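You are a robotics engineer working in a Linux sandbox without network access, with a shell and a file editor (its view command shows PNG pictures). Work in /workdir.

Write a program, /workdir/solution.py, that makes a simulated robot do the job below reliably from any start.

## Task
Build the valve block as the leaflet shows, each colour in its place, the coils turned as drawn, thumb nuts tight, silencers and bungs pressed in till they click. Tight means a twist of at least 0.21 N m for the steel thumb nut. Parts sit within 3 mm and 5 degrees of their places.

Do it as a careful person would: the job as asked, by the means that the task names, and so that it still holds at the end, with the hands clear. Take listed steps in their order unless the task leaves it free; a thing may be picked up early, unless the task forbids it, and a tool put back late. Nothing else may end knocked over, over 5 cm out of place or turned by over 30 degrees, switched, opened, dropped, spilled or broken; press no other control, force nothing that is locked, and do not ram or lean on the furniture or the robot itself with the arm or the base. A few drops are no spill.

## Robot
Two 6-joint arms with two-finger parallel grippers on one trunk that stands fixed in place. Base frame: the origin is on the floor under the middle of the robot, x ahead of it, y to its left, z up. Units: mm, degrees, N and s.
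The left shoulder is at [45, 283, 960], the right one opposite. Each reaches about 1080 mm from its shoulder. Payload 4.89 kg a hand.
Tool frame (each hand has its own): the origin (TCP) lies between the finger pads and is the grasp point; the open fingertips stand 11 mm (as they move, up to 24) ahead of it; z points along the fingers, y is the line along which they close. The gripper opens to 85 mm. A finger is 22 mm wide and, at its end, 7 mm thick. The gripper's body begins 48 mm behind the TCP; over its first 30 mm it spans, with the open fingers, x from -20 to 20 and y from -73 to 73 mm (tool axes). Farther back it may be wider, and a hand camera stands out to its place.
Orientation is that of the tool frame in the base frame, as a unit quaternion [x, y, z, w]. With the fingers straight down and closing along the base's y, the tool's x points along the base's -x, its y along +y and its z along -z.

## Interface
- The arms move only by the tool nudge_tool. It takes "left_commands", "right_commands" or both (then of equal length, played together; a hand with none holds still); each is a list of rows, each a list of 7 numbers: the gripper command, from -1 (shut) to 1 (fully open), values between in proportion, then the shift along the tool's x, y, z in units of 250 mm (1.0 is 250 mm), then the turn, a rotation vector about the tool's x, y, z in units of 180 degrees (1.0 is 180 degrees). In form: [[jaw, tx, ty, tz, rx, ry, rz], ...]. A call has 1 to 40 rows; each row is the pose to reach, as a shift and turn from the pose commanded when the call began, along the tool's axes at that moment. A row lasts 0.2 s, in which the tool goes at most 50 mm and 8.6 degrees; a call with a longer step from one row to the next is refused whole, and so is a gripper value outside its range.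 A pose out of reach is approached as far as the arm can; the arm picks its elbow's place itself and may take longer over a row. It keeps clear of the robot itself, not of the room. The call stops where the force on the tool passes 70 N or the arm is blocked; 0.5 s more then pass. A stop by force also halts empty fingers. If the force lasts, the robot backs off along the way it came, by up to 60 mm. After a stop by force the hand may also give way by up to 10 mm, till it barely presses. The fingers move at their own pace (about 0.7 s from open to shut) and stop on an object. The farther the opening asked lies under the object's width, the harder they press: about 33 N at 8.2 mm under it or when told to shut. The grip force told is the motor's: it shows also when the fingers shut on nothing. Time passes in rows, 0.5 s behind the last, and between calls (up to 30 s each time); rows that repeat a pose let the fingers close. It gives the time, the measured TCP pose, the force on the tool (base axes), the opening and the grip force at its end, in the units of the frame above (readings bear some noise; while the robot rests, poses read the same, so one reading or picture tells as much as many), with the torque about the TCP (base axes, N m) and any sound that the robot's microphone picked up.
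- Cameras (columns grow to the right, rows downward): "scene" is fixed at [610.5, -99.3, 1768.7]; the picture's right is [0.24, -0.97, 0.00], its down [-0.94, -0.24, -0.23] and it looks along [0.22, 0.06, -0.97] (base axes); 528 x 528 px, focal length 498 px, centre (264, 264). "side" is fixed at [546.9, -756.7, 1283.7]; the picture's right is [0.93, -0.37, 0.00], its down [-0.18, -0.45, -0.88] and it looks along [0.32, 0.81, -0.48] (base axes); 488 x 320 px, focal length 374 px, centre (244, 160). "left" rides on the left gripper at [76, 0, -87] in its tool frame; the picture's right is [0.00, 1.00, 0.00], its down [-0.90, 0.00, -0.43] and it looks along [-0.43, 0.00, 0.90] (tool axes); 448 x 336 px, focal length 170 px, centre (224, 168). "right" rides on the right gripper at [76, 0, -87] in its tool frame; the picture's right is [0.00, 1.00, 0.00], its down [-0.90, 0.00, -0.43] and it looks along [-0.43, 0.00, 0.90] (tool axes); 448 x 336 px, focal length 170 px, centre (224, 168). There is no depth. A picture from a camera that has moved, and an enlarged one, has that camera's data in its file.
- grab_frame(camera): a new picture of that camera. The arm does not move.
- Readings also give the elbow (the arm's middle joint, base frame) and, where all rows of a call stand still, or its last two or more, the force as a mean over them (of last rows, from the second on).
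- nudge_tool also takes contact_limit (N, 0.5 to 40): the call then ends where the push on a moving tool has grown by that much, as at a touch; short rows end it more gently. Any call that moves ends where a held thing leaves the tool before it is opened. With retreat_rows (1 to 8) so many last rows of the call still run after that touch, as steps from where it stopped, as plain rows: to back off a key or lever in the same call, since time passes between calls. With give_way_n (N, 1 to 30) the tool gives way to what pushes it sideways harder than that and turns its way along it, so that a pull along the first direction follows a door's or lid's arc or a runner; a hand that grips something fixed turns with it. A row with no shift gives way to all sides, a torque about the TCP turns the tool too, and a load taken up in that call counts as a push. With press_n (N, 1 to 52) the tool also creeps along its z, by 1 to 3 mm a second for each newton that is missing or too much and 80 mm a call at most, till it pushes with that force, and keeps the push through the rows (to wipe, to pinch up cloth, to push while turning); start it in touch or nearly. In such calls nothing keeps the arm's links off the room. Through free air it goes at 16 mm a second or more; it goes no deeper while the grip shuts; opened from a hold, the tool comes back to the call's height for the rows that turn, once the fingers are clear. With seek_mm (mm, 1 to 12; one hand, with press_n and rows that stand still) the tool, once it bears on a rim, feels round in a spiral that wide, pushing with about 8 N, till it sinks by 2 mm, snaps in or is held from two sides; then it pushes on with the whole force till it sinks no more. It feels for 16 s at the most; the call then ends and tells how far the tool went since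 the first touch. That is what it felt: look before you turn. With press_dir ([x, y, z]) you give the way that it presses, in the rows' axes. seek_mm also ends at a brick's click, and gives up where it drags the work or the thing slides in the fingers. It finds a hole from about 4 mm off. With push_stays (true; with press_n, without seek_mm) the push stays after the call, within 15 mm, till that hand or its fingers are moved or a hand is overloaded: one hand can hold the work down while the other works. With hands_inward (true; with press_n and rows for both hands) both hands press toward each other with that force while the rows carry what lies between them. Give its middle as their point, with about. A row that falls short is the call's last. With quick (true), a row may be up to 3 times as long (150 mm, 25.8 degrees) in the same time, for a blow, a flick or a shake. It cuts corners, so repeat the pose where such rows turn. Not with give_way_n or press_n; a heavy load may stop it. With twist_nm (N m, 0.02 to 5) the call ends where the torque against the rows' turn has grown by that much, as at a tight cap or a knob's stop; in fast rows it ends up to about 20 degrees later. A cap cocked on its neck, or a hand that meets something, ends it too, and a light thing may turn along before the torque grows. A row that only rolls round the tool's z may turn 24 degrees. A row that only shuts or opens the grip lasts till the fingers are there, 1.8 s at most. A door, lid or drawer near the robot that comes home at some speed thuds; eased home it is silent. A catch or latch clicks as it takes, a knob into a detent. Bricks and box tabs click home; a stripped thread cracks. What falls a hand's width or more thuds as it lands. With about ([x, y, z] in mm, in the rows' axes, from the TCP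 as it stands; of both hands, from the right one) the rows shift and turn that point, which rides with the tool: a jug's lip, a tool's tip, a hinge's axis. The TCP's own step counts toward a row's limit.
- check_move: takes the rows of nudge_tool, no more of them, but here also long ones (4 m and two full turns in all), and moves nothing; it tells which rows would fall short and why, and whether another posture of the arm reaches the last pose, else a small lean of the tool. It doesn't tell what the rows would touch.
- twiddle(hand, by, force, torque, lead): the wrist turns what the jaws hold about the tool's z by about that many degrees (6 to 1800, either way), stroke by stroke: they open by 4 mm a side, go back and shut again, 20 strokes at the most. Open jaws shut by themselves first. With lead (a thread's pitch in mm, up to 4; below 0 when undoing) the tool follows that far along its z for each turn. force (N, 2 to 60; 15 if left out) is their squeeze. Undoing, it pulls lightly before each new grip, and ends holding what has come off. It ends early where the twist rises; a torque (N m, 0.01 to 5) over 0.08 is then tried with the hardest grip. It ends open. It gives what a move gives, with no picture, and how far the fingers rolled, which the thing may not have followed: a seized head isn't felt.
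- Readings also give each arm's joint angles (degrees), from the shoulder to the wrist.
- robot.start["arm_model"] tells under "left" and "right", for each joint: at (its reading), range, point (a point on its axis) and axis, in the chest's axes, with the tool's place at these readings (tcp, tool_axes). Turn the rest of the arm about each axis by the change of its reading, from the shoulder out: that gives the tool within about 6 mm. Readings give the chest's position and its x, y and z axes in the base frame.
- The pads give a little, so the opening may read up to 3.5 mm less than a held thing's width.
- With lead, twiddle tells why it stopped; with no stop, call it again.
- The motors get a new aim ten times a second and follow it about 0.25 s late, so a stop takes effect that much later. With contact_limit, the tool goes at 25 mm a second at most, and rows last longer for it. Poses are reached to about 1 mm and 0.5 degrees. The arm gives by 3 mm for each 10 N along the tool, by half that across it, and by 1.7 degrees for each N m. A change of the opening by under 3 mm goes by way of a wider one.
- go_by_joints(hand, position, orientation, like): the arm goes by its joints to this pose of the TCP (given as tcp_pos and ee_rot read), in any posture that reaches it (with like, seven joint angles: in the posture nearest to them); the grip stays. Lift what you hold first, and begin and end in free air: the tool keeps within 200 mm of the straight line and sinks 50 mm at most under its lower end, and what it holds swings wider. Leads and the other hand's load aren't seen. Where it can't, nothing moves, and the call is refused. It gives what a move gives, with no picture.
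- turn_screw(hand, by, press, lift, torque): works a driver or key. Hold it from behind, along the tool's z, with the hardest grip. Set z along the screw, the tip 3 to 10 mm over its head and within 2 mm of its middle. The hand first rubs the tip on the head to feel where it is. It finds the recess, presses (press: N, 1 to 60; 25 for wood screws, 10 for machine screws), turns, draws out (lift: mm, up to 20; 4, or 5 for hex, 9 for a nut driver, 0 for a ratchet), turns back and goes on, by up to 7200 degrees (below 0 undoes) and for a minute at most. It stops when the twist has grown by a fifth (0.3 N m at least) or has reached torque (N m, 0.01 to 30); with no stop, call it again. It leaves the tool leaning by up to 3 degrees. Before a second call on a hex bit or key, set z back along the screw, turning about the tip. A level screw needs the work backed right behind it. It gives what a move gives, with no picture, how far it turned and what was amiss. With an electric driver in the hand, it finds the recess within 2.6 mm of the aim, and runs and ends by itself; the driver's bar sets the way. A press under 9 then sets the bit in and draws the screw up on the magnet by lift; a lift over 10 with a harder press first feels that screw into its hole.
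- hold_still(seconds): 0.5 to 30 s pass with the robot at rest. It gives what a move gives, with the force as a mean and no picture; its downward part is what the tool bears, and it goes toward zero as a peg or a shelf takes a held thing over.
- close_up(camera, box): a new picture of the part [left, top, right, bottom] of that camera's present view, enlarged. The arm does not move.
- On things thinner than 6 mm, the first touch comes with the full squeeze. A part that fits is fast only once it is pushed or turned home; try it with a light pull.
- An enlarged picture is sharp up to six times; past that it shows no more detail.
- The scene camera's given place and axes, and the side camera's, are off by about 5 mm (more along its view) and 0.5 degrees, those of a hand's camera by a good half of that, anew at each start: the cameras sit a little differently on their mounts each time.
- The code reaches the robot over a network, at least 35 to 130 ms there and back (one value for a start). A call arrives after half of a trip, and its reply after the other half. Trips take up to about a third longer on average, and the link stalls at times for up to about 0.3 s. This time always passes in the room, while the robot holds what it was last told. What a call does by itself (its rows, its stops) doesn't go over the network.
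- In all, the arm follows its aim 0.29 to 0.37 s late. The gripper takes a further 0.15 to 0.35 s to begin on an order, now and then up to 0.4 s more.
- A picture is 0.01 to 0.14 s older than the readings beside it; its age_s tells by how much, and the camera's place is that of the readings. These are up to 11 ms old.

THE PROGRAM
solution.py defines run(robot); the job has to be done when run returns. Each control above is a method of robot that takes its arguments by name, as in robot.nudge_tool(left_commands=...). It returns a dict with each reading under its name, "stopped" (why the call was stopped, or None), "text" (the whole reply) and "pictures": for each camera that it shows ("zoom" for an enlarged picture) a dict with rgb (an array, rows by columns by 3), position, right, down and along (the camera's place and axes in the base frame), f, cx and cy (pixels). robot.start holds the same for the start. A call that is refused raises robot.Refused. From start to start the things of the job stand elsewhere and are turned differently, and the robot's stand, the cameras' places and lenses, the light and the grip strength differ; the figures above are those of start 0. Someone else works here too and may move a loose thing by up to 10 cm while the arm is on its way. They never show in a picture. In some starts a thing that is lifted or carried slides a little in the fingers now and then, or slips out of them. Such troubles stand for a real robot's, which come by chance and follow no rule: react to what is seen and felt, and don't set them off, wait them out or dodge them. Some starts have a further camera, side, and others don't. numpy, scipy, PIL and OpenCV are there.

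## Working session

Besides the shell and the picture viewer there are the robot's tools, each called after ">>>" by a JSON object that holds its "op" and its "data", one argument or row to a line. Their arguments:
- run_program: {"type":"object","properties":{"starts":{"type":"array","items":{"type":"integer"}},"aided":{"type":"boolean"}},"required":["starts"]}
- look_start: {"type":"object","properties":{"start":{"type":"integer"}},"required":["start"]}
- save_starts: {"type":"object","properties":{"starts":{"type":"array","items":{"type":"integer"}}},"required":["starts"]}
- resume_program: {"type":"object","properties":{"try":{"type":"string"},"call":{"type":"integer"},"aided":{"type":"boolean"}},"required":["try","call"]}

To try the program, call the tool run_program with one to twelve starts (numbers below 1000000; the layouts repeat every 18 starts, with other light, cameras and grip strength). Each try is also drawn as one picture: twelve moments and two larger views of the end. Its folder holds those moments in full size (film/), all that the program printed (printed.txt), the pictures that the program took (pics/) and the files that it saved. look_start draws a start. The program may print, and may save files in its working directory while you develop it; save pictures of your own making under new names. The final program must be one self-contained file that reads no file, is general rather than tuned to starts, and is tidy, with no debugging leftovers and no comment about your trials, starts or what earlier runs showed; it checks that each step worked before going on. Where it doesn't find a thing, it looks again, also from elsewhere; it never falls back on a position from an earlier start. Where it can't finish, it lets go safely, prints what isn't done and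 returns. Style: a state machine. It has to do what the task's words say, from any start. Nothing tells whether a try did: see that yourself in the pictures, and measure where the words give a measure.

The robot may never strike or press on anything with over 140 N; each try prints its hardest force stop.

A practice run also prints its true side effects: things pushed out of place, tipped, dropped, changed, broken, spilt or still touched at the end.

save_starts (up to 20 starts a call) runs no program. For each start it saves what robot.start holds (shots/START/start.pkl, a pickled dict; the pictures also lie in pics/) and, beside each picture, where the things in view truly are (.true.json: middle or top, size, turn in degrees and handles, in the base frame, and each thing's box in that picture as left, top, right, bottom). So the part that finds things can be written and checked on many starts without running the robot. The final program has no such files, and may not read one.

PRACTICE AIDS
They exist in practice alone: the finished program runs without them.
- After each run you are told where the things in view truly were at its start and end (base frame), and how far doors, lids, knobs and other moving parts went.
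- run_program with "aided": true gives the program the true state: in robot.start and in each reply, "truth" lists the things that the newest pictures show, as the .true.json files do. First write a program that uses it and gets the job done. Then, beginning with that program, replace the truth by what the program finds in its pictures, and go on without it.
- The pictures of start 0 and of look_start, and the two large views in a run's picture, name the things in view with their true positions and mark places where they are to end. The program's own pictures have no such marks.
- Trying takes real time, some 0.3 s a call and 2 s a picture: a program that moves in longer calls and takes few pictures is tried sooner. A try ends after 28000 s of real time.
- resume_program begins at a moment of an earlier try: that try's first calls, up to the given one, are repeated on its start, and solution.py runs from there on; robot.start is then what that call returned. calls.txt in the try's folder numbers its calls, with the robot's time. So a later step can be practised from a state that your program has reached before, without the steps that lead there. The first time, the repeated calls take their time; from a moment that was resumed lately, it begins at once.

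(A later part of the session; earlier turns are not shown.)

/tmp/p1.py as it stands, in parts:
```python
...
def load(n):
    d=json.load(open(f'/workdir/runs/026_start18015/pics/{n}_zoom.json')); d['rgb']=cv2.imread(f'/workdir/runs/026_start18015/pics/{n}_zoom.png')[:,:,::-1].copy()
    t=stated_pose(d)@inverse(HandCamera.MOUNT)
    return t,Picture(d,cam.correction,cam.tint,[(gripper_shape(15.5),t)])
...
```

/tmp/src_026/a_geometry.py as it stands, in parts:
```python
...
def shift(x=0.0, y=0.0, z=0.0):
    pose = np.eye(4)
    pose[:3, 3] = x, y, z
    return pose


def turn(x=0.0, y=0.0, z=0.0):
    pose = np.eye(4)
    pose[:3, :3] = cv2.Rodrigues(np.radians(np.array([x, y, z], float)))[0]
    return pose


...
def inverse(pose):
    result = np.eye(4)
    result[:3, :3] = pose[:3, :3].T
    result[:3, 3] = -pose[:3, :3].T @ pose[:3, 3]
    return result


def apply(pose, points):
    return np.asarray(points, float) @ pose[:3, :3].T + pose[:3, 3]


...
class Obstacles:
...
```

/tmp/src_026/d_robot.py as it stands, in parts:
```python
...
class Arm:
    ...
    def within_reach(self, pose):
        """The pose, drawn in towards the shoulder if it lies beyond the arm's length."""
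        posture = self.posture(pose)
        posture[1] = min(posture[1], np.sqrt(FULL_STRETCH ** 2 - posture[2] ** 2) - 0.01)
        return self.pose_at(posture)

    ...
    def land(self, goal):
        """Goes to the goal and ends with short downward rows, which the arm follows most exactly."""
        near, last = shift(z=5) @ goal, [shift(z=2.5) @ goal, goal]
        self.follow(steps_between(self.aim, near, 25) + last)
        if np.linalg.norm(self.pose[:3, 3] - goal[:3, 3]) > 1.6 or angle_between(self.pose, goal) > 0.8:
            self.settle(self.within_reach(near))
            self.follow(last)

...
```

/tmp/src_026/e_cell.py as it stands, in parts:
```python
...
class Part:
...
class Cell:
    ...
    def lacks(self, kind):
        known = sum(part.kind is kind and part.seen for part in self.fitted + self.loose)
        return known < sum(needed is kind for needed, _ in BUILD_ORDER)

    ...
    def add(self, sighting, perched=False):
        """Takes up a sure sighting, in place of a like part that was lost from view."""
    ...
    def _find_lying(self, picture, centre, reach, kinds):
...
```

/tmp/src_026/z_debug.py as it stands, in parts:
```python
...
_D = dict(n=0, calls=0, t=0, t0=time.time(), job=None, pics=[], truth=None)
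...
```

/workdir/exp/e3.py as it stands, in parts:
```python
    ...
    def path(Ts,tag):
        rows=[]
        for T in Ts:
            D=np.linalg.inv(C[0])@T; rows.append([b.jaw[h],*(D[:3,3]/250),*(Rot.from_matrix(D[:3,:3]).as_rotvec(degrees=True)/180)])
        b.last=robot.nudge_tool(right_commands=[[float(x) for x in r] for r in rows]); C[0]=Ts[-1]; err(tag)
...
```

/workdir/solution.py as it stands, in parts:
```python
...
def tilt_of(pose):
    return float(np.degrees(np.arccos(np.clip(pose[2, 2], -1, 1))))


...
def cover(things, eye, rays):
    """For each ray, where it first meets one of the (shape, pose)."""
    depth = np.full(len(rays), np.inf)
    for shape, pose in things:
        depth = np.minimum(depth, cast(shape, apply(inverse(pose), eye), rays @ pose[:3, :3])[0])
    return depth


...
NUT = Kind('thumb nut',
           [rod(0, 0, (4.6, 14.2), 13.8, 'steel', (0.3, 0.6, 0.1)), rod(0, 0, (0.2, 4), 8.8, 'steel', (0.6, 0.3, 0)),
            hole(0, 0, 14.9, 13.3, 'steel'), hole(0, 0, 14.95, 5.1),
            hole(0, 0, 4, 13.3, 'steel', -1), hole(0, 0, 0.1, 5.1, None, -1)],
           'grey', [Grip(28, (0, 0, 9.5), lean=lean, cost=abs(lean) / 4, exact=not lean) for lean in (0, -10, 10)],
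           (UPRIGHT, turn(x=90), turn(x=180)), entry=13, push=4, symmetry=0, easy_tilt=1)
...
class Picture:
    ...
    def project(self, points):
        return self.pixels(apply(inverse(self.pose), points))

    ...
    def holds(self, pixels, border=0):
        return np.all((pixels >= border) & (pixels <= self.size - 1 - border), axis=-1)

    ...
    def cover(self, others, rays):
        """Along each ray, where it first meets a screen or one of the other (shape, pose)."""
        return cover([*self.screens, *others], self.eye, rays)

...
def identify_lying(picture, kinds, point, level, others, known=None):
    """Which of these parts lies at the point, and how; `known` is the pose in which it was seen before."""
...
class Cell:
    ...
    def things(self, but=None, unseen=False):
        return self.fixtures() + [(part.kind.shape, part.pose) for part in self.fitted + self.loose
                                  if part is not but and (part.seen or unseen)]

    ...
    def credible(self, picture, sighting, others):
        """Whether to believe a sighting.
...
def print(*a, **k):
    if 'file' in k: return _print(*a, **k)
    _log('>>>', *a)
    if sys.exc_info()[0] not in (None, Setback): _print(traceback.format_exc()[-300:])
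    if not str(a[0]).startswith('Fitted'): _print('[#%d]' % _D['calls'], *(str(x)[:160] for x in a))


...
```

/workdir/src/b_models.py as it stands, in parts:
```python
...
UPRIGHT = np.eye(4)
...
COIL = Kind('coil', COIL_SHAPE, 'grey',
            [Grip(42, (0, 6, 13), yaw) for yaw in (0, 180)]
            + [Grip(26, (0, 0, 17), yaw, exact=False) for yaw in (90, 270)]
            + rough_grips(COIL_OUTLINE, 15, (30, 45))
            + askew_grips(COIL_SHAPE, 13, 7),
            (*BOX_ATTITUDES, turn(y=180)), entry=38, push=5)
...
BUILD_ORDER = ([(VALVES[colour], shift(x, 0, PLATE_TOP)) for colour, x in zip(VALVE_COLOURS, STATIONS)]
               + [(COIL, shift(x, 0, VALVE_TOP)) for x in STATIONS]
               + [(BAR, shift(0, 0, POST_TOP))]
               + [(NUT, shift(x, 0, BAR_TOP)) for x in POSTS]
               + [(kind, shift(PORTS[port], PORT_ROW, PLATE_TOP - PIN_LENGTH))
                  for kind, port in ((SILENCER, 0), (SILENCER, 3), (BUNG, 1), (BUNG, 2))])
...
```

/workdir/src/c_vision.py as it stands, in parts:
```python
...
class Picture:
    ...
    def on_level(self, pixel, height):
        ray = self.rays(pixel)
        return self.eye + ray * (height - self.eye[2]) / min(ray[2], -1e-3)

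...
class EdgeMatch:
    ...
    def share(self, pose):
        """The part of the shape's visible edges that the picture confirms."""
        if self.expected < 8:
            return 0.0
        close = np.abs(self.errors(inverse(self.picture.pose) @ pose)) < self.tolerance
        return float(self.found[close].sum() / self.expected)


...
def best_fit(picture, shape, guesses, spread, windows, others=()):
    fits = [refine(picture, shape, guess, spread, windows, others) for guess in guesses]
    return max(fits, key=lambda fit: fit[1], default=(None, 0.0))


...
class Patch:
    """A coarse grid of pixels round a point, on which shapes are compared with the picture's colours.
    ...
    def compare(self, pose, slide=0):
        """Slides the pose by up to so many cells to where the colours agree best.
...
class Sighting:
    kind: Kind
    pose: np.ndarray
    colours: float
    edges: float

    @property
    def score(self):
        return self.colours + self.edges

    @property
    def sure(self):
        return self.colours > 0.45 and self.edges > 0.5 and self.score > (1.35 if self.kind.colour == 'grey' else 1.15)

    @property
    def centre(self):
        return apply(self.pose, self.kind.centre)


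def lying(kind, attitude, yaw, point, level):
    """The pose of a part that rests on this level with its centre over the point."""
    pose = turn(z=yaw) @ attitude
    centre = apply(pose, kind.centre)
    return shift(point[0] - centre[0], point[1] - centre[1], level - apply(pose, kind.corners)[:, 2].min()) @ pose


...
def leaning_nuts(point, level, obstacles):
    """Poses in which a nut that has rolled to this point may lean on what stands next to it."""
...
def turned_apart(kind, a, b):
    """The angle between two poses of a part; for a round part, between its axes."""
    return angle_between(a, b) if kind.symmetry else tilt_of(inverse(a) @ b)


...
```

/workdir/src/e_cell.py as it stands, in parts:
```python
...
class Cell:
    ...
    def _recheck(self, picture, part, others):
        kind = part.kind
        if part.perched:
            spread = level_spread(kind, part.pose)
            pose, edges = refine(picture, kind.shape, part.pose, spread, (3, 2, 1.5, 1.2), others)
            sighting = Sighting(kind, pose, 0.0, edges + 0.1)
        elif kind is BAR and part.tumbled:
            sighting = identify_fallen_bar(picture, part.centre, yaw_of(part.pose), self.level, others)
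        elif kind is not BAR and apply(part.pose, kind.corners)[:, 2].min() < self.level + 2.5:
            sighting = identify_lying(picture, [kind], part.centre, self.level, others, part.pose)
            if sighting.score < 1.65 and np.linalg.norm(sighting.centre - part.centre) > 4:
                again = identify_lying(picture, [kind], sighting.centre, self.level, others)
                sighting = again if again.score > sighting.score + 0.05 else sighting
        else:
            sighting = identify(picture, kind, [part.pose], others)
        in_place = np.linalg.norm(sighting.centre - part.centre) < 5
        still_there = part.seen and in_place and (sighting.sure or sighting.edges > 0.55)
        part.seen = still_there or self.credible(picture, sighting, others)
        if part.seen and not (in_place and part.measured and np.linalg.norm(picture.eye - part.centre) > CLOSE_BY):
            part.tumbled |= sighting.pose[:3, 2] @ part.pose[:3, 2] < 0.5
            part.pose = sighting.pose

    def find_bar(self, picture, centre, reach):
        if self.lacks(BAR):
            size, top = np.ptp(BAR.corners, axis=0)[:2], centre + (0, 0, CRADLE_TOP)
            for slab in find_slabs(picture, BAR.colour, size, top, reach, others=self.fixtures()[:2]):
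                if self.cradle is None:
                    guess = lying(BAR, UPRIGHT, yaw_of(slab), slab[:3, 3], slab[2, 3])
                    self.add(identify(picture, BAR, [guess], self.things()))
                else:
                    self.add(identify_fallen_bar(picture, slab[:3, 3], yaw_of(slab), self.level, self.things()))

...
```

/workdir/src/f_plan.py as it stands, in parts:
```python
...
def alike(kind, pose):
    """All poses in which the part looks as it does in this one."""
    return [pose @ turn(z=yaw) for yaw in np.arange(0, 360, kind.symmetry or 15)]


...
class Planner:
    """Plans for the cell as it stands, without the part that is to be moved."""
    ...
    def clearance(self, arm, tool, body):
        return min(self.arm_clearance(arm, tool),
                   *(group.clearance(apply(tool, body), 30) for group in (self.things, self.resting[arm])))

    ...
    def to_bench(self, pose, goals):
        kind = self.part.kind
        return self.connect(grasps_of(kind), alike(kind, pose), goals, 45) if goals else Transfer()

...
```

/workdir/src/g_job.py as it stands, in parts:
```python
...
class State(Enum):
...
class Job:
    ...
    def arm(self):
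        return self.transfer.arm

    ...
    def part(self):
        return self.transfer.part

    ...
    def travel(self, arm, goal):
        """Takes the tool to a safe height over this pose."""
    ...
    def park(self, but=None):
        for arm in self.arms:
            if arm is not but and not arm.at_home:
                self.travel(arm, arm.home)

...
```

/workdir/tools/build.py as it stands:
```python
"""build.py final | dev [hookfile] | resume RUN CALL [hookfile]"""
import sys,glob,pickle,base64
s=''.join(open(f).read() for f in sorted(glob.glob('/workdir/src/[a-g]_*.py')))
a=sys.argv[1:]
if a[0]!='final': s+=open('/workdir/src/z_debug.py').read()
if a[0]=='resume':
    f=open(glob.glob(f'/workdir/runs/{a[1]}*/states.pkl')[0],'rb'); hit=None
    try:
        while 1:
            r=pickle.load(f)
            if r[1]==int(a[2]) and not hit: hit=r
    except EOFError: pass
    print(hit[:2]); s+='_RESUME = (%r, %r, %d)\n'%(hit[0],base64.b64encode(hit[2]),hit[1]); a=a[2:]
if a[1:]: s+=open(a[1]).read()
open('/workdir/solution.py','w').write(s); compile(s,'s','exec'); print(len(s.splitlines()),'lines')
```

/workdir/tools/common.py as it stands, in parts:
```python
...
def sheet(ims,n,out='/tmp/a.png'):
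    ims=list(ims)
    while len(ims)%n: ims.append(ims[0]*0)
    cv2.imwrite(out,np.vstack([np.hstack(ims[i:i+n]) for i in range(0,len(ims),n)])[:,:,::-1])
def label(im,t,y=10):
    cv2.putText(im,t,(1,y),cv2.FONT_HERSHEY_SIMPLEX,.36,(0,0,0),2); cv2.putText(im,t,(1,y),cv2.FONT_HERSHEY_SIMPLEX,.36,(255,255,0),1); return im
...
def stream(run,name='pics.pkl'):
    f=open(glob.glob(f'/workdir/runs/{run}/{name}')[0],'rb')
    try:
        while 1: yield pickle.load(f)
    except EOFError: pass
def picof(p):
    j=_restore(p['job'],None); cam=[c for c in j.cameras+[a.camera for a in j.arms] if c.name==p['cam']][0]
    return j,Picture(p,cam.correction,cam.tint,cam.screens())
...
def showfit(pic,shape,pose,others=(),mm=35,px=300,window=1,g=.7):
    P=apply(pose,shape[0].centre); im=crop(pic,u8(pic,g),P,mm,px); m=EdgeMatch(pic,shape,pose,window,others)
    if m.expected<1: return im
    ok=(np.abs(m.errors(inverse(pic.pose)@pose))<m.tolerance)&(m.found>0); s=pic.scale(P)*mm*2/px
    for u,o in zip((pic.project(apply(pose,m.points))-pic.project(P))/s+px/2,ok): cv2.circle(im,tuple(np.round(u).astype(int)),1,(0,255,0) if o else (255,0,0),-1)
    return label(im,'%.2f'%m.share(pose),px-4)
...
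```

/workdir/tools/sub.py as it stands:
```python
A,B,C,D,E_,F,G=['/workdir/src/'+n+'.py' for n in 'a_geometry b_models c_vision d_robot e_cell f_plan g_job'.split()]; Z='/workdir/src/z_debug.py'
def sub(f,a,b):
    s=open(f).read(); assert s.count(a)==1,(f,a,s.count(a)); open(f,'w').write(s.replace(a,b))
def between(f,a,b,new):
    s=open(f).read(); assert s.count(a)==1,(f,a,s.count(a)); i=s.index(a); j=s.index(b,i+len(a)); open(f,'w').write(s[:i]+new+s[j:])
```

>>> {"op": "run_program", "data": {
  "starts": [18015,181,187,190,197,200],
  "aided": true
}}

```text
start 18015: the program ran to its end; ended at 1585 s after 648 calls; force stops 0; side effects: none; picture: runs/028_start18015/film.png
truly, at the start (base frame, mm): red air valve middle [812.0, 317.0, 774.0], turned -41.0 degrees; solenoid coil middle [833.0, -531.0, 753.0], turned 101.0 degrees; blue air valve middle [726.0, -171.0, 774.0], turned 131.0 degrees; solenoid coil middle [768.0, -381.0, 753.0], turned 100.0 degrees; blue air valve middle [939.0, -146.0, 774.0], turned 65.0 degrees; solenoid coil middle [731.0, -262.0, 753.0], turned 99.0 degrees; green air valve middle [772.0, 87.0, 774.0], turned -86.0 degrees; solenoid coil middle [837.0, -478.0, 753.0], turned 0.0 degrees; yellow clamp bar middle [943.0, -340.0, 758.0], turned -90.0 degrees; steel thumb nut middle [870.0, -317.0, 747.0], turned 109.0 degrees; steel thumb nut middle [766.0, -446.0, 747.0], turned 93.0 degrees; bronze silencer middle [953.0, 219.0, 764.0], turned -90.0 degrees; bronze silencer middle [953.0, 173.0, 764.0], turned -90.0 degrees; orange port bung middle [953.0, 127.0, 758.0], turned -90.0 degrees; orange port bung middle [953.0, 81.0, 758.0], turned -90.0 degrees
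truly, at the end (base frame, mm): red air valve middle [833.0, -31.0, 804.0], turned -90.0 degrees; solenoid coil middle [833.0, -531.0, 753.0], turned 101.0 degrees; blue air valve middle [726.0, -171.0, 774.0], turned 131.0 degrees; solenoid coil middle [768.0, -381.0, 753.0], turned 100.0 degrees; blue air valve middle [939.0, -146.0, 774.0], turned 65.0 degrees; solenoid coil middle [731.0, -262.0, 753.0], turned 99.0 degrees; green air valve middle [833.0, -169.0, 804.0], turned -90.0 degrees; solenoid coil middle [837.0, -478.0, 753.0], turned 0.0 degrees; yellow clamp bar middle [841.0, -100.0, 830.0], turned -90.0 degrees; steel thumb nut middle [840.0, -206.0, 842.0], turned 111.0 degrees; steel thumb nut middle [840.0, 6.0, 842.0], turned -53.0 degrees; bronze silencer middle [780.0, -22.0, 779.0], turned -40.0 degrees; bronze silencer middle [780.0, -178.0, 779.0], turned -78.0 degrees; orange port bung middle [780.0, -126.0, 772.0], turned -129.0 degrees; orange port bung middle [780.0, -74.0, 772.0], turned -136.0 degrees; valve block leaflet middle [1123.0, -5.0, 873.0], turned -79.0 degrees
b2 b4 b4 b4 b4 [#223] BACK_OFF: the silencer does not go home
[#247] INSERT: the silencer has turned too far in the fingers
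[#298] CARRY: the right arm stopped short: stopped in row 2 (right hand): the held thing left the tool; the commanded pose is now the measured one
[#348] CARRY: the left arm stopped short: stopped in row 17 (left hand): the held thing left the tool; the commanded pose is now the measured one
b5 b5 b5 b7 b7 b7 [#505] INSERT: the thumb nut has turned too far in the fingers
[#561] LEAN 68
b8 [#605] INSERT: the thumb nut has turned too far in the fingers
[#648] fitted 9 t 1585.2 real 1857

start 181: the program ran to its end; ended at 1678 s after 706 calls; force stops 0; side effects: none; picture: runs/028_start181/film.png
truly, at the start (base frame, mm): red air valve middle [684.0, 83.0, 774.0], turned -153.0 degrees; solenoid coil middle [1001.0, -177.0, 753.0], turned -63.0 degrees; blue air valve middle [936.0, -14.0, 774.0], turned -97.0 degrees; solenoid coil middle [709.0, -89.0, 753.0], turned 129.0 degrees; blue air valve middle [822.0, 245.0, 774.0], turned 115.0 degrees; solenoid coil middle [1024.0, -345.0, 753.0], turned -38.0 degrees; green air valve middle [839.0, 170.0, 774.0], turned -117.0 degrees; solenoid coil middle [709.0, -288.0, 753.0], turned 60.0 degrees; yellow clamp bar middle [943.0, -290.0, 758.0], turned -90.0 degrees; steel thumb nut middle [829.0, -366.0, 747.0], turned 179.0 degrees; steel thumb nut middle [772.0, -428.0, 747.0], turned 91.0 degrees; bronze silencer middle [953.0, 269.0, 764.0], turned -90.0 degrees; bronze silencer middle [953.0, 223.0, 764.0], turned -90.0 degrees; orange port bung middle [953.0, 177.0, 758.0], turned -90.0 degrees; orange port bung middle [953.0, 131.0, 758.0], turned -90.0 degrees
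truly, at the end (base frame, mm): red air valve middle [833.0, 19.0, 804.0], turned -90.0 degrees; solenoid coil middle [1001.0, -177.0, 753.0], turned -63.0 degrees; blue air valve middle [936.0, -14.0, 774.0], turned -97.0 degrees; solenoid coil middle [709.0, -89.0, 753.0], turned 129.0 degrees; blue air valve middle [822.0, 245.0, 774.0], turned 115.0 degrees; solenoid coil middle [1024.0, -345.0, 753.0], turned -38.0 degrees; green air valve middle [833.0, -119.0, 804.0], turned -90.0 degrees; solenoid coil middle [709.0, -288.0, 753.0], turned 60.0 degrees; yellow clamp bar middle [840.0, -51.0, 830.0], turned -90.0 degrees; steel thumb nut middle [840.0, -156.0, 842.0], turned -90.0 degrees; steel thumb nut middle [840.0, 56.0, 842.0], turned -35.0 degrees; bronze silencer middle [780.0, -128.0, 779.0], turned -153.0 degrees; bronze silencer middle [780.0, 28.0, 778.0], turned -61.0 degrees; orange port bung middle [780.0, -24.0, 772.0], turned -77.0 degrees; orange port bung middle [780.0, -76.0, 772.0], turned -105.0 degrees; valve block leaflet middle [1169.0, -42.0, 873.0], turned -87.0 degrees
b2 b3 b3 b4 b4 b4 b4 [#225] BACK_OFF: the silencer does not go home
b5 b5 b5 b7 b7 b7 [#423] LEAN 68
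[#517] GRASP: what the fingers hold is 18 mm wide, not 28
[#580] GRASP: what the fingers hold is 18 mm wide, not 28
b8 [#706] fitted 9 t 1677.5 real 2192

start 187: the program ran to its end; ended at 1230 s after 542 calls; force stops 0; side effects: none; picture: runs/028_start187/film.png
truly, at the start (base frame, mm): red air valve middle [669.0, 342.0, 774.0], turned 178.0 degrees; solenoid coil middle [1042.0, 71.0, 753.0], turned -12.0 degrees; blue air valve middle [794.0, 7.0, 774.0], turned 143.0 degrees; solenoid coil middle [747.0, 359.0, 753.0], turned -162.0 degrees; blue air valve middle [814.0, 296.0, 774.0], turned -163.0 degrees; solenoid coil middle [751.0, 283.0, 753.0], turned -90.0 degrees; green air valve middle [691.0, 84.0, 774.0], turned -91.0 degrees; solenoid coil middle [893.0, 348.0, 753.0], turned 127.0 degrees; yellow clamp bar middle [990.0, 293.0, 758.0], turned 0.0 degrees; steel thumb nut middle [1067.0, 353.0, 747.0], turned -43.0 degrees; steel thumb nut middle [881.0, 71.0, 747.0], turned 2.0 degrees; bronze silencer middle [431.0, 303.0, 764.0], turned 0.0 degrees; bronze silencer middle [477.0, 303.0, 764.0], turned 0.0 degrees; orange port bung middle [523.0, 303.0, 758.0], turned 0.0 degrees; orange port bung middle [569.0, 303.0, 758.0], turned 0.0 degrees; valve block leaflet middle [749.0, 511.0, 873.0], turned 0.0 degrees
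truly, at the end (base frame, mm): red air valve middle [681.0, 183.0, 804.0], turned -1.0 degrees; solenoid coil middle [1042.0, 71.0, 753.0], turned -12.0 degrees; blue air valve middle [794.0, 6.0, 774.0], turned 144.0 degrees; solenoid coil middle [747.0, 359.0, 753.0], turned -162.0 degrees; blue air valve middle [814.0, 296.0, 774.0], turned -163.0 degrees; solenoid coil middle [751.0, 283.0, 753.0], turned -90.0 degrees; green air valve middle [819.0, 183.0, 804.0], turned 1.0 degrees; solenoid coil middle [893.0, 348.0, 753.0], turned 127.0 degrees; yellow clamp bar middle [751.0, 190.0, 830.0], turned 0.0 degrees; steel thumb nut middle [856.0, 190.0, 842.0], turned -72.0 degrees; steel thumb nut middle [644.0, 190.0, 842.0], turned 7.0 degrees; bronze silencer middle [672.0, 130.0, 779.0], turned -120.0 degrees; bronze silencer middle [828.0, 130.0, 778.0], turned 0.0 degrees; orange port bung middle [724.0, 130.0, 772.0], turned -14.0 degrees; orange port bung middle [776.0, 130.0, 772.0], turned -16.0 degrees; valve block leaflet middle [749.0, 511.0, 873.0], turned 0.0 degrees
b2 b3 b4 b4 b4 b4 [#243] BACK_OFF: the silencer does not go home
b5 b5 b5 b7 b7 b7 [#423] LEAN 45
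b8 b8 b8 b8 [#494] BACK_OFF: the thumb nut does not go home
[#542] fitted 9 t 1229.4 real 1491

start 190: the program ran to its end; ended at 1585 s after 669 calls; force stops 0; side effects: none; picture: runs/028_start190/film.png
truly, at the start (base frame, mm): red air valve middle [551.0, 155.0, 774.0], turned 122.0 degrees; solenoid coil middle [904.0, -485.0, 753.0], turned -124.0 degrees; blue air valve middle [626.0, -90.0, 774.0], turned 74.0 degrees; solenoid coil middle [755.0, -402.0, 753.0], turned -90.0 degrees; blue air valve middle [561.0, -12.0, 774.0], turned -93.0 degrees; solenoid coil middle [1046.0, -392.0, 753.0], turned -104.0 degrees; green air valve middle [856.0, -76.0, 774.0], turned 22.0 degrees; solenoid coil middle [736.0, -289.0, 753.0], turned 37.0 degrees; yellow clamp bar middle [1049.0, -281.0, 758.0], turned -45.0 degrees; steel thumb nut middle [946.0, -106.0, 747.0], turned -54.0 degrees; steel thumb nut middle [956.0, -541.0, 747.0], turned -65.0 degrees; bronze silencer middle [660.0, 122.0, 764.0], turned -45.0 degrees; bronze silencer middle [693.0, 89.0, 764.0], turned -45.0 degrees; orange port bung middle [725.0, 57.0, 758.0], turned -45.0 degrees; orange port bung middle [758.0, 24.0, 758.0], turned -45.0 degrees
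truly, at the end (base frame, mm): red air valve middle [753.0, -140.0, 804.0], turned -45.0 degrees; solenoid coil middle [904.0, -485.0, 753.0], turned -124.0 degrees; blue air valve middle [626.0, -90.0, 774.0], turned 74.0 degrees; solenoid coil middle [755.0, -402.0, 753.0], turned -90.0 degrees; blue air valve middle [561.0, -12.0, 774.0], turned -93.0 degrees; solenoid coil middle [1046.0, -392.0, 753.0], turned -104.0 degrees; green air valve middle [850.0, -237.0, 804.0], turned -44.0 degrees; solenoid coil middle [736.0, -289.0, 753.0], turned 37.0 degrees; yellow clamp bar middle [806.0, -184.0, 830.0], turned -45.0 degrees; steel thumb nut middle [731.0, -109.0, 842.0], turned -81.0 degrees; steel thumb nut middle [881.0, -259.0, 842.0], turned 67.0 degrees; bronze silencer middle [819.0, -282.0, 779.0], turned -17.0 degrees; bronze silencer middle [709.0, -171.0, 779.0], turned 61.0 degrees; orange port bung middle [782.0, -245.0, 772.0], turned 5.0 degrees; orange port bung middle [745.0, -208.0, 772.0], turned -104.0 degrees; valve block leaflet middle [948.0, 108.0, 873.0], turned -42.0 degrees
b0 b2 b3 b3 b4 b4 b4 b4 [#236] BACK_OFF: the silencer does not go home
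b5 [#301] PUSH_IN: the bung is not felt in its port
b5 b7 b7 b7 [#476] INSERT: the thumb nut has turned too far in the fingers
[#502] CARRY: the right arm stopped short: stopped in row 10 (right hand): the held thing left the tool; the commanded pose is now the measured one
[#519] GRASP: the thumb nut is not in the fingers
[#601] LEAN 45
[#631] INSERT: the thumb nut has turned too far in the fingers
[#669] fitted 9 t 1584.7 real 1948

start 197: the program ran to its end; ended at 1432 s after 494 calls; force stops 0; side effects: none; picture: runs/028_start197/film.png
truly, at the start (base frame, mm): red air valve middle [403.0, -28.0, 774.0], turned 50.0 degrees; solenoid coil middle [763.0, -436.0, 753.0], turned 144.0 degrees; blue air valve middle [769.0, -126.0, 774.0], turned -14.0 degrees; solenoid coil middle [841.0, -547.0, 753.0], turned 139.0 degrees; blue air valve middle [600.0, -334.0, 774.0], turned -157.0 degrees; solenoid coil middle [1083.0, -510.0, 753.0], turned -29.0 degrees; green air valve middle [757.0, 75.0, 774.0], turned 22.0 degrees; solenoid coil middle [940.0, -443.0, 753.0], turned 143.0 degrees; yellow clamp bar middle [978.0, -351.0, 758.0], turned -45.0 degrees; steel thumb nut middle [906.0, -184.0, 747.0], turned -32.0 degrees; steel thumb nut middle [889.0, -413.0, 747.0], turned -66.0 degrees; bronze silencer middle [590.0, 51.0, 764.0], turned -45.0 degrees; bronze silencer middle [622.0, 18.0, 764.0], turned -45.0 degrees; orange port bung middle [655.0, -14.0, 758.0], turned -45.0 degrees; orange port bung middle [687.0, -47.0, 758.0], turned -45.0 degrees
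truly, at the end (base frame, mm): red air valve middle [682.0, -211.0, 804.0], turned -45.0 degrees; solenoid coil middle [763.0, -436.0, 753.0], turned 144.0 degrees; blue air valve middle [769.0, -126.0, 774.0], turned -14.0 degrees; solenoid coil middle [841.0, -547.0, 753.0], turned 139.0 degrees; blue air valve middle [600.0, -334.0, 774.0], turned -157.0 degrees; solenoid coil middle [1083.0, -510.0, 753.0], turned -29.0 degrees; green air valve middle [779.0, -308.0, 804.0], turned -45.0 degrees; solenoid coil middle [940.0, -443.0, 753.0], turned 143.0 degrees; yellow clamp bar middle [736.0, -256.0, 830.0], turned -45.0 degrees; steel thumb nut middle [660.0, -180.0, 842.0], turned -86.0 degrees; steel thumb nut middle [810.0, -330.0, 842.0], turned -67.0 degrees; bronze silencer middle [638.0, -242.0, 778.0], turned -2.0 degrees; bronze silencer middle [748.0, -352.0, 779.0], turned -102.0 degrees; orange port bung middle [675.0, -279.0, 772.0], turned -121.0 degrees; orange port bung middle [711.0, -315.0, 772.0], turned -58.0 degrees; valve block leaflet middle [1001.0, -45.0, 873.0], turned -43.0 degrees
b2 b3 b3 b4 b4 b4 b4 [#231] BACK_OFF: the silencer does not go home
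b5 b5 b5 b7 b7 [#385] BACK_OFF: the thumb nut is not in the fingers
b7 [#494] fitted 9 t 1432.0 real 1679

start 200: the program ran to its end; ended at 1505 s after 636 calls; force stops 0; side effects: none; picture: runs/028_start200/film.png
truly, at the start (base frame, mm): red air valve middle [887.0, 320.0, 774.0], turned -56.0 degrees; solenoid coil middle [936.0, -21.0, 753.0], turned 147.0 degrees; blue air valve middle [685.0, 302.0, 774.0], turned 32.0 degrees; solenoid coil middle [679.0, -3.0, 753.0], turned -133.0 degrees; blue air valve middle [807.0, 155.0, 774.0], turned 105.0 degrees; solenoid coil middle [840.0, -352.0, 753.0], turned 77.0 degrees; green air valve middle [850.0, 229.0, 774.0], turned 99.0 degrees; solenoid coil middle [655.0, -246.0, 753.0], turned -126.0 degrees; yellow clamp bar middle [943.0, -290.0, 758.0], turned -90.0 degrees; steel thumb nut middle [710.0, -133.0, 747.0], turned 98.0 degrees; steel thumb nut middle [854.0, -238.0, 747.0], turned -7.0 degrees; bronze silencer middle [953.0, 269.0, 764.0], turned -90.0 degrees; bronze silencer middle [953.0, 223.0, 764.0], turned -90.0 degrees; orange port bung middle [953.0, 177.0, 758.0], turned -90.0 degrees; orange port bung middle [953.0, 131.0, 758.0], turned -90.0 degrees
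truly, at the end (base frame, mm): red air valve middle [833.0, 19.0, 804.0], turned -90.0 degrees; solenoid coil middle [936.0, -21.0, 753.0], turned 147.0 degrees; blue air valve middle [685.0, 302.0, 774.0], turned 32.0 degrees; solenoid coil middle [687.0, 116.0, 753.0], turned -30.0 degrees; blue air valve middle [789.0, 304.0, 774.0], turned 90.0 degrees; solenoid coil middle [840.0, -352.0, 753.0], turned 77.0 degrees; green air valve middle [833.0, -119.0, 804.0], turned -91.0 degrees; solenoid coil middle [655.0, -246.0, 753.0], turned -126.0 degrees; yellow clamp bar middle [840.0, -49.0, 830.0], turned -90.0 degrees; steel thumb nut middle [840.0, 56.0, 842.0], turned 79.0 degrees; steel thumb nut middle [750.0, 10.0, 752.0], turned -60.0 degrees; bronze silencer middle [780.0, -128.0, 779.0], turned -45.0 degrees; bronze silencer middle [780.0, 28.0, 779.0], turned -87.0 degrees; orange port bung middle [780.0, -24.0, 772.0], turned -16.0 degrees; orange port bung middle [780.0, -76.0, 772.0], turned -178.0 degrees
b2 b3 b3 b5 b5 b5 b7 b7 b7 [#357] LEAN 45
[#627] CHOOSE: no hand can get at the thumb nut
[#632] CHOOSE: no hand can get at the thumb nut
[#634] CHOOSE: no hand can get at the thumb nut
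[#636] CHOOSE: no hand can get at the thumb nut
[#636] SKIP thumb nut
[#636] fitted 9 t 1504.8 real 2041
```

```bash
cd /workdir; cp /tmp/final_026.py solution.py; cat > tools/lean.py <<'E'
exec(open('/workdir/tools/common.py').read())
from multiprocessing import Pool
def cases(run):
    out=[]; seen={}
    for p in stream(run):
        if p['state'] not in('SURVEY','SEARCH','APPROACH','GRASP','FOLLOW_TRACE'): continue
        for t in p['truth'] or []:
            if 'nut' in t['name'] and 15<t['tilt']<80 and t['centre'][2]<760:
                j,pic=picof(p); c=np.array(t['centre'],float); o=[x for x in j.cell.things() if x[0] is not NUT.shape]
                key=(p['state'],p['cam'],tuple(c//8))
                if pic.holds(pic.project(c[None]),12)[0] and pic.cover(o,c[None]-pic.eye)[0]>1 and seen.get(key,0)<2:
                    seen[key]=seen.get(key,0)+1; out.append((run,p,t))
    return out
if not os.path.exists('/tmp/lean.pkl'):
    with Pool(6) as P: pickle.dump(sum(P.map(cases,[r.split('/')[-2] for r in sorted(glob.glob('/workdir/runs/02[789]_*/pics.pkl'))]),[]),open('/tmp/lean.pkl','wb'))
def one(c):
    run,p,t=c; j,pic=picof(p); o=[x for x in j.cell.things() if x[0] is not NUT.shape]
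    s=identify_lying(pic,[NUT],np.array(t['centre'],float),j.cell.level,o)
    im=showfit(pic,NUT.shape,s.pose,o,mm=26,px=128)
    label(im,f"{run[9:]} {p['n']} {p['state'][:2]} {p['cam'][:2]}"); label(im,'%d/%d %.2f %.2f %s'%(tilt_of(s.pose),t['tilt'],s.colours,s.edges,'Y' if j.cell.credible(pic,s,o) else 'n'),22)
    return im
with Pool(6) as P: ims=P.map(one,pickle.load(open('/tmp/lean.pkl','rb')))
print(len(ims)); sheet(ims[:70],10)
E
rm -f /tmp/lean.pkl; OMP_NUM_THREADS=1 python tools/lean.py
```

```text
41
```

View /tmp/a.png

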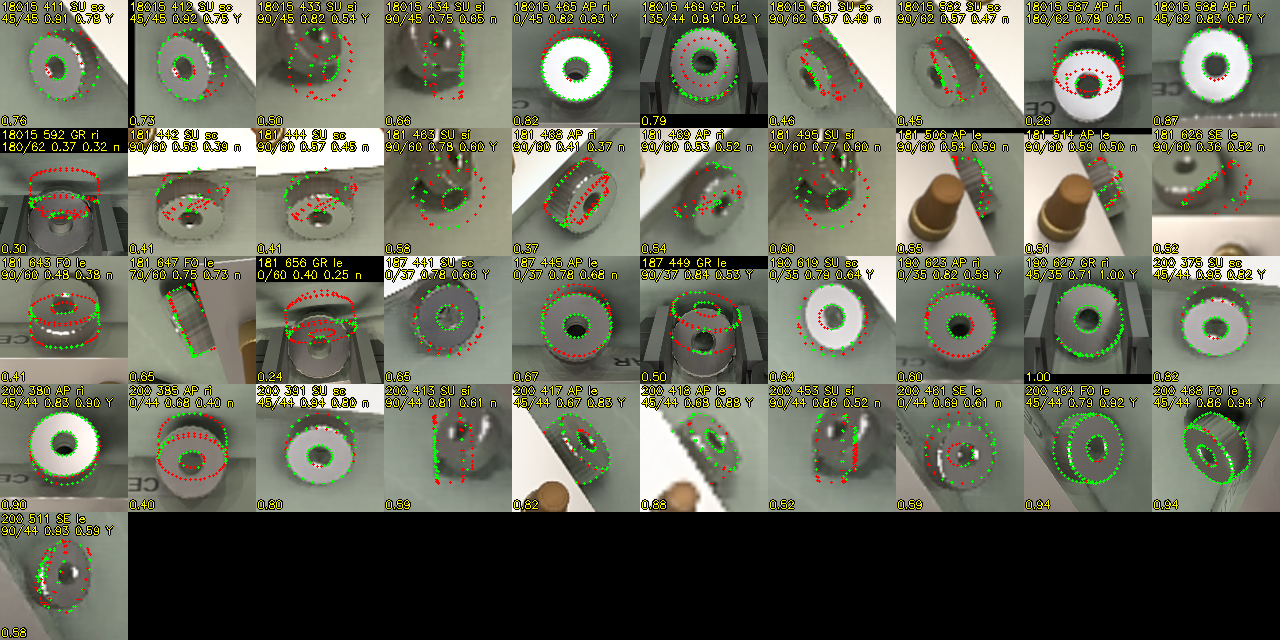

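```bash
cd /workdir; cat > /tmp/e.py <<'E'
exec(open('/workdir/tools/sub.py').read())
between(C,"def leaning_nuts(","def identify_lying(",'''def identify_leaning_nut(picture, point, level, others):
    """A nut that has rolled to this point and leans on what stands next to it; None if its edges don't show that."""
    def gap(frame):
        return obstacles.clearance(apply(frame, [(0, 2, 12)]), 30) + 2

    obstacles = Obstacles(others)
    facing = min((shift(*point[:2], level) @ turn(z=yaw) for yaw in range(0, 360, 10)), key=gap)
    if gap(facing) > 27:
        return None
    leans = [lying(NUT, turn(x=tilt + face), 0, (0, 0), 0) for tilt in range(25, 80, 10) for face in (0, 180)]
    guesses = [facing @ shift(x, gap(facing) - apply(lean, NUT.corners)[:, 1].max()) @ lean
               for lean in leans for x in (0, -4, 4)]
    pose, edges = best_fit(picture, NUT.shape, guesses, (2, 2, 0.3, 3, 3, 3), (3, 2, 1.2, 1), others)
    colours = Patch(picture, NUT, apply(pose, NUT.centre), [], NUT.colour).compare(pose)[1]
    return Sighting(NUT, pose, colours, edges) if edges > 0.72 else None


''')
between(C,"    if best.kind is NUT and best.colours > 0.6:","    if best.kind is COIL",'''    leaning = NUT in kinds and best.edges < 0.9 and identify_leaning_nut(picture, point, level, others)
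    if leaning and leaning.sure:
        best = max(best, leaning, key=lambda seen: seen.edges + 0.1 * (turned_apart(NUT, seen.pose, former) < 15))
''')
E
python /tmp/e.py; OMP_NUM_THREADS=1 python tools/lean.py
```

```text
41
```

View /tmp/a.png

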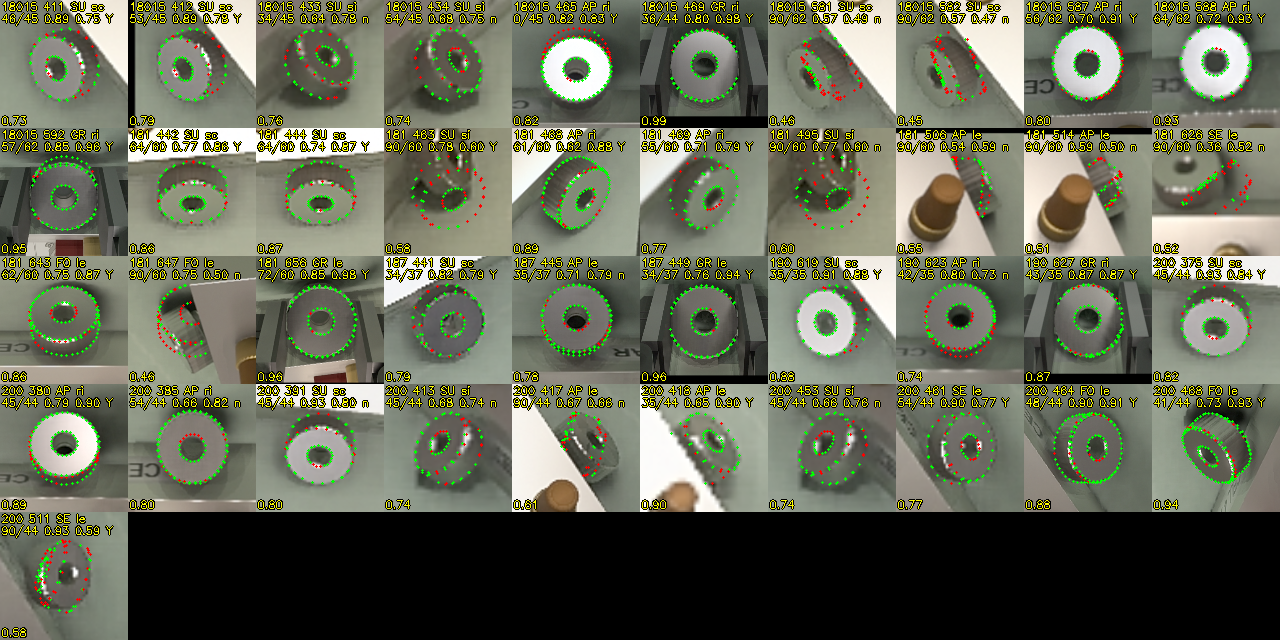

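```bash
cd /workdir; sed -n 66,83p src/e_cell.py; grep -n "perched" src/c_vision.py src/e_cell.py | cut -c1-150; grep -n "def identify_perched" -A42 src/c_vision.py | grep -n "Sighting"
```

```text
        return [part for part in self.loose if part.kind is kind and part.seen]

    def add(self, sighting, perched=False):
        """Takes up a sure sighting, in place of a like part that was lost from view."""
        if sighting.sure and self.lacks(sighting.kind):
            lost = [part for part in self.loose if part.kind is sighting.kind and not part.seen]
            part = Part(sighting.kind, sighting.pose, tumbled=perched or tilt_of(sighting.pose) > 45, perched=perched)
            if lost:
                former = min(lost, key=lambda other: apart(other.pose, part.pose))
                part.tumbled |= former.tumbled or tilt_of(former.pose) > 45
                part.lost_at = former.last_trace
                self.loose.remove(former)
            self.loose.append(part)
            if sighting.kind is BAR and self.cradle is None:
                self.cradle = shift(z=-CRADLE_TOP) @ sighting.pose
            elif sighting.kind is BAR:
                part.tumbled = True

src/c_vision.py:481:def identify_perched(pictures, kind, guesses, level, others):
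src/e_cell.py:16:    perched: bool = False    # it lies on or against something
src/e_cell.py:68:    def add(self, sighting, perched=False):
src/e_cell.py:72:            part = Part(sighting.kind, sighting.pose, tumbled=perched or tilt_of(sighting.pose) > 45, perched=perched)
src/e_cell.py:118:        if part.perched:
src/e_cell.py:187:    def find_perched(self, pictures, trace, kind):
src/e_cell.py:190:        self.add(identify_perched(pictures, kind, guesses, self.level, self.things()), perched=True)
src/e_cell.py:204:                    self.add(Sighting(NUT, pose, share, share), perched=True)
27:507-        return Sighting(kind, pose, colours, min(match.share(pose) for match in matches))
```

```bash
cd /workdir; cat > /tmp/e.py <<'E'
exec(open('/workdir/tools/sub.py').read())
sub(C,'''    colours: float
    edges: float
''','''    colours: float
    edges: float
    perched: bool = False
''')
sub(C,"return Sighting(NUT, pose, colours, edges) if","return Sighting(NUT, pose, colours, edges, perched=True) if")
sub(C,"min(match.share(pose) for match in matches))","min(match.share(pose) for match in matches), perched=True)")
sub(E_,"def add(self, sighting, perched=False):","def add(self, sighting):")
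sub(E_,'''            part = Part(sighting.kind, sighting.pose, tumbled=perched or tilt_of(sighting.pose) > 45, perched=perched)
''','''            part = Part(sighting.kind, sighting.pose, perched=sighting.perched)
            part.tumbled = part.perched or tilt_of(part.pose) > 45
''')
sub(E_,"self.level, self.things()), perched=True)","self.level, self.things()))")
sub(E_,"self.add(Sighting(NUT, pose, share, share), perched=True)","self.add(Sighting(NUT, pose, share, share, perched=True))")
sub(E_,"Sighting(kind, pose, 0.0, edges + 0.1)","Sighting(kind, pose, 0.0, edges + 0.1, perched=True)")
sub(E_,"            part.pose = sighting.pose\n","            part.pose, part.perched = sighting.pose, sighting.perched\n")
sub(E_,'''        kind = part.kind
        if part.perched:
''','''        kind = part.kind
        on_bench = apply(part.pose, kind.corners)[:, 2].min() < self.level + 2.5
        if part.perched and not (kind is NUT and on_bench and not part.measured):
''') if 0 else None
E
python /tmp/e.py; cat > /tmp/p7.py <<'E'
exec(open('/workdir/tools/common.py').read())
from multiprocessing import Pool
_il=identify_lying; LOG=[]
def identify_lying(*a):
    s=_il(*a); LOG.append((s,a[4])); return s
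def one(a):
    run,lo,hi,every=a; out=[]; n=m=0
    for p in stream(run):
        if not(lo<=p['n']<=hi and p['state'] in('SURVEY','SEARCH','FOLLOW_TRACE','APPROACH')): continue
        n+=1
        if n%every: continue
        j,pic=picof(p); c=j.cell; c.loose=[q for q in c.loose if q.kind is not NUT]; c.add=lambda s:None
        if not c.lacks(NUT): continue
        LOG.clear(); centre=pic.on_level(np.array(pic.rgb.shape[1::-1])/2,c.level)
        c._find_lying(pic,centre,180 if p['state']=='SURVEY' else 110,[COIL,NUT]); m+=len(LOG)
        for s,o in LOG:
            if s.perched: out.append((run,p['n'],p['cam'],apply(inverse(c.block),s.centre).round(),round(tilt_of(s.pose)),'%.2f %.2f'%(s.colours,s.edges),c.credible(pic,s,o)))
    return m,out
jobs=[('027_start18015',a,a+39,2) for a in range(498,698,40)]+[(r.split('/')[-2],0,300,2) for r in sorted(glob.glob('/workdir/runs/023_*/pics.pkl'))]
with Pool(6) as P: R=P.map(one,jobs,1)
print(sum(r[0] for r in R))
for r in sum((r[1] for r in R),[]): print(*r)
E
time OMP_NUM_THREADS=1 timeout 570 python /tmp/p7.py 2>&1 | tail -30
```

```text
87
real	0m45.549s
user	1m26.388s
sys	0m1.409s
```

```bash
cd /workdir; cat > exp/lean.py <<'E'
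BUILD_ORDER[:] = [BUILD_ORDER[i] for i in (8, 9, 10, 0, 3, 11, 13, 12, 14, 1, 2, 4, 5, 6, 7)]
_cnt = dict(n=0, lean=0)
def _hook(job, state):
    if time.time() - _D['t0'] > 1500 or job.setbacks >= 4: return State.DONE
    if state is State.GRASP and job.part.kind is NUT and job.transfer.seats:
        if _cnt['n'] >= 6: return State.DONE
        rng = np.random.default_rng(int(_D['t'] * 10)); cell = job.cell; job.setbacks = job.approaches = 0
        for _ in range(12):
            tilt, where = int(rng.choice([45, 55, 70, 75])), int(rng.integers(5))
            wall = [cell.block @ shift(rng.uniform(-100, 100), -78), cell.block @ shift(124, -52) @ turn(z=90), cell.block @ shift(-124, -52) @ turn(z=-90),
                    cell.block @ shift(rng.uniform(-100, 100), 24) @ turn(z=180), cell.rack @ turn(z=180 * int(rng.integers(2))) @ shift(rng.uniform(-60, 60), -16)][where]
            g = lying(NUT, turn(x=tilt), 0, (0, 0, 0), 0)
            g = wall @ shift(y=-1.5 - apply(g, NUT.corners)[:, 1].max()) @ g
            if Obstacles(cell.things(but=job.part)).clearance(apply(g, NUT.corners), 1) < 1: continue
            t = Planner(cell, job.arms, job.part).to_bench(job.part.pose, [(0, p) for p in alike(NUT, g)])
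            if t.arm: break
        else: return State.DONE
        job.transfer = t; job.park(but=t.arm); job.travel(t.arm, t.source @ t.tool); _cnt['lean'] = 1; _cnt['n'] += 1; print('L', tilt, where)
        t.arm.land(t.arm.within_reach(shift(z=50) @ t.source @ t.tool))
    if state is State.RECOVER: _cnt['lean'] = 0
    if state is State.CHOOSE and _cnt['lean'] == 1:
        _cnt['lean'] = 2; p = job.part
        p.pose, p.seen, p.tumbled = lying(NUT, UPRIGHT, 0, p.centre + p.pose[:3, 2] * 70, job.cell.level), False, True
        return State.SURVEY
E
python tools/build.py dev exp/lean.py
```

```text
2638 lines
```

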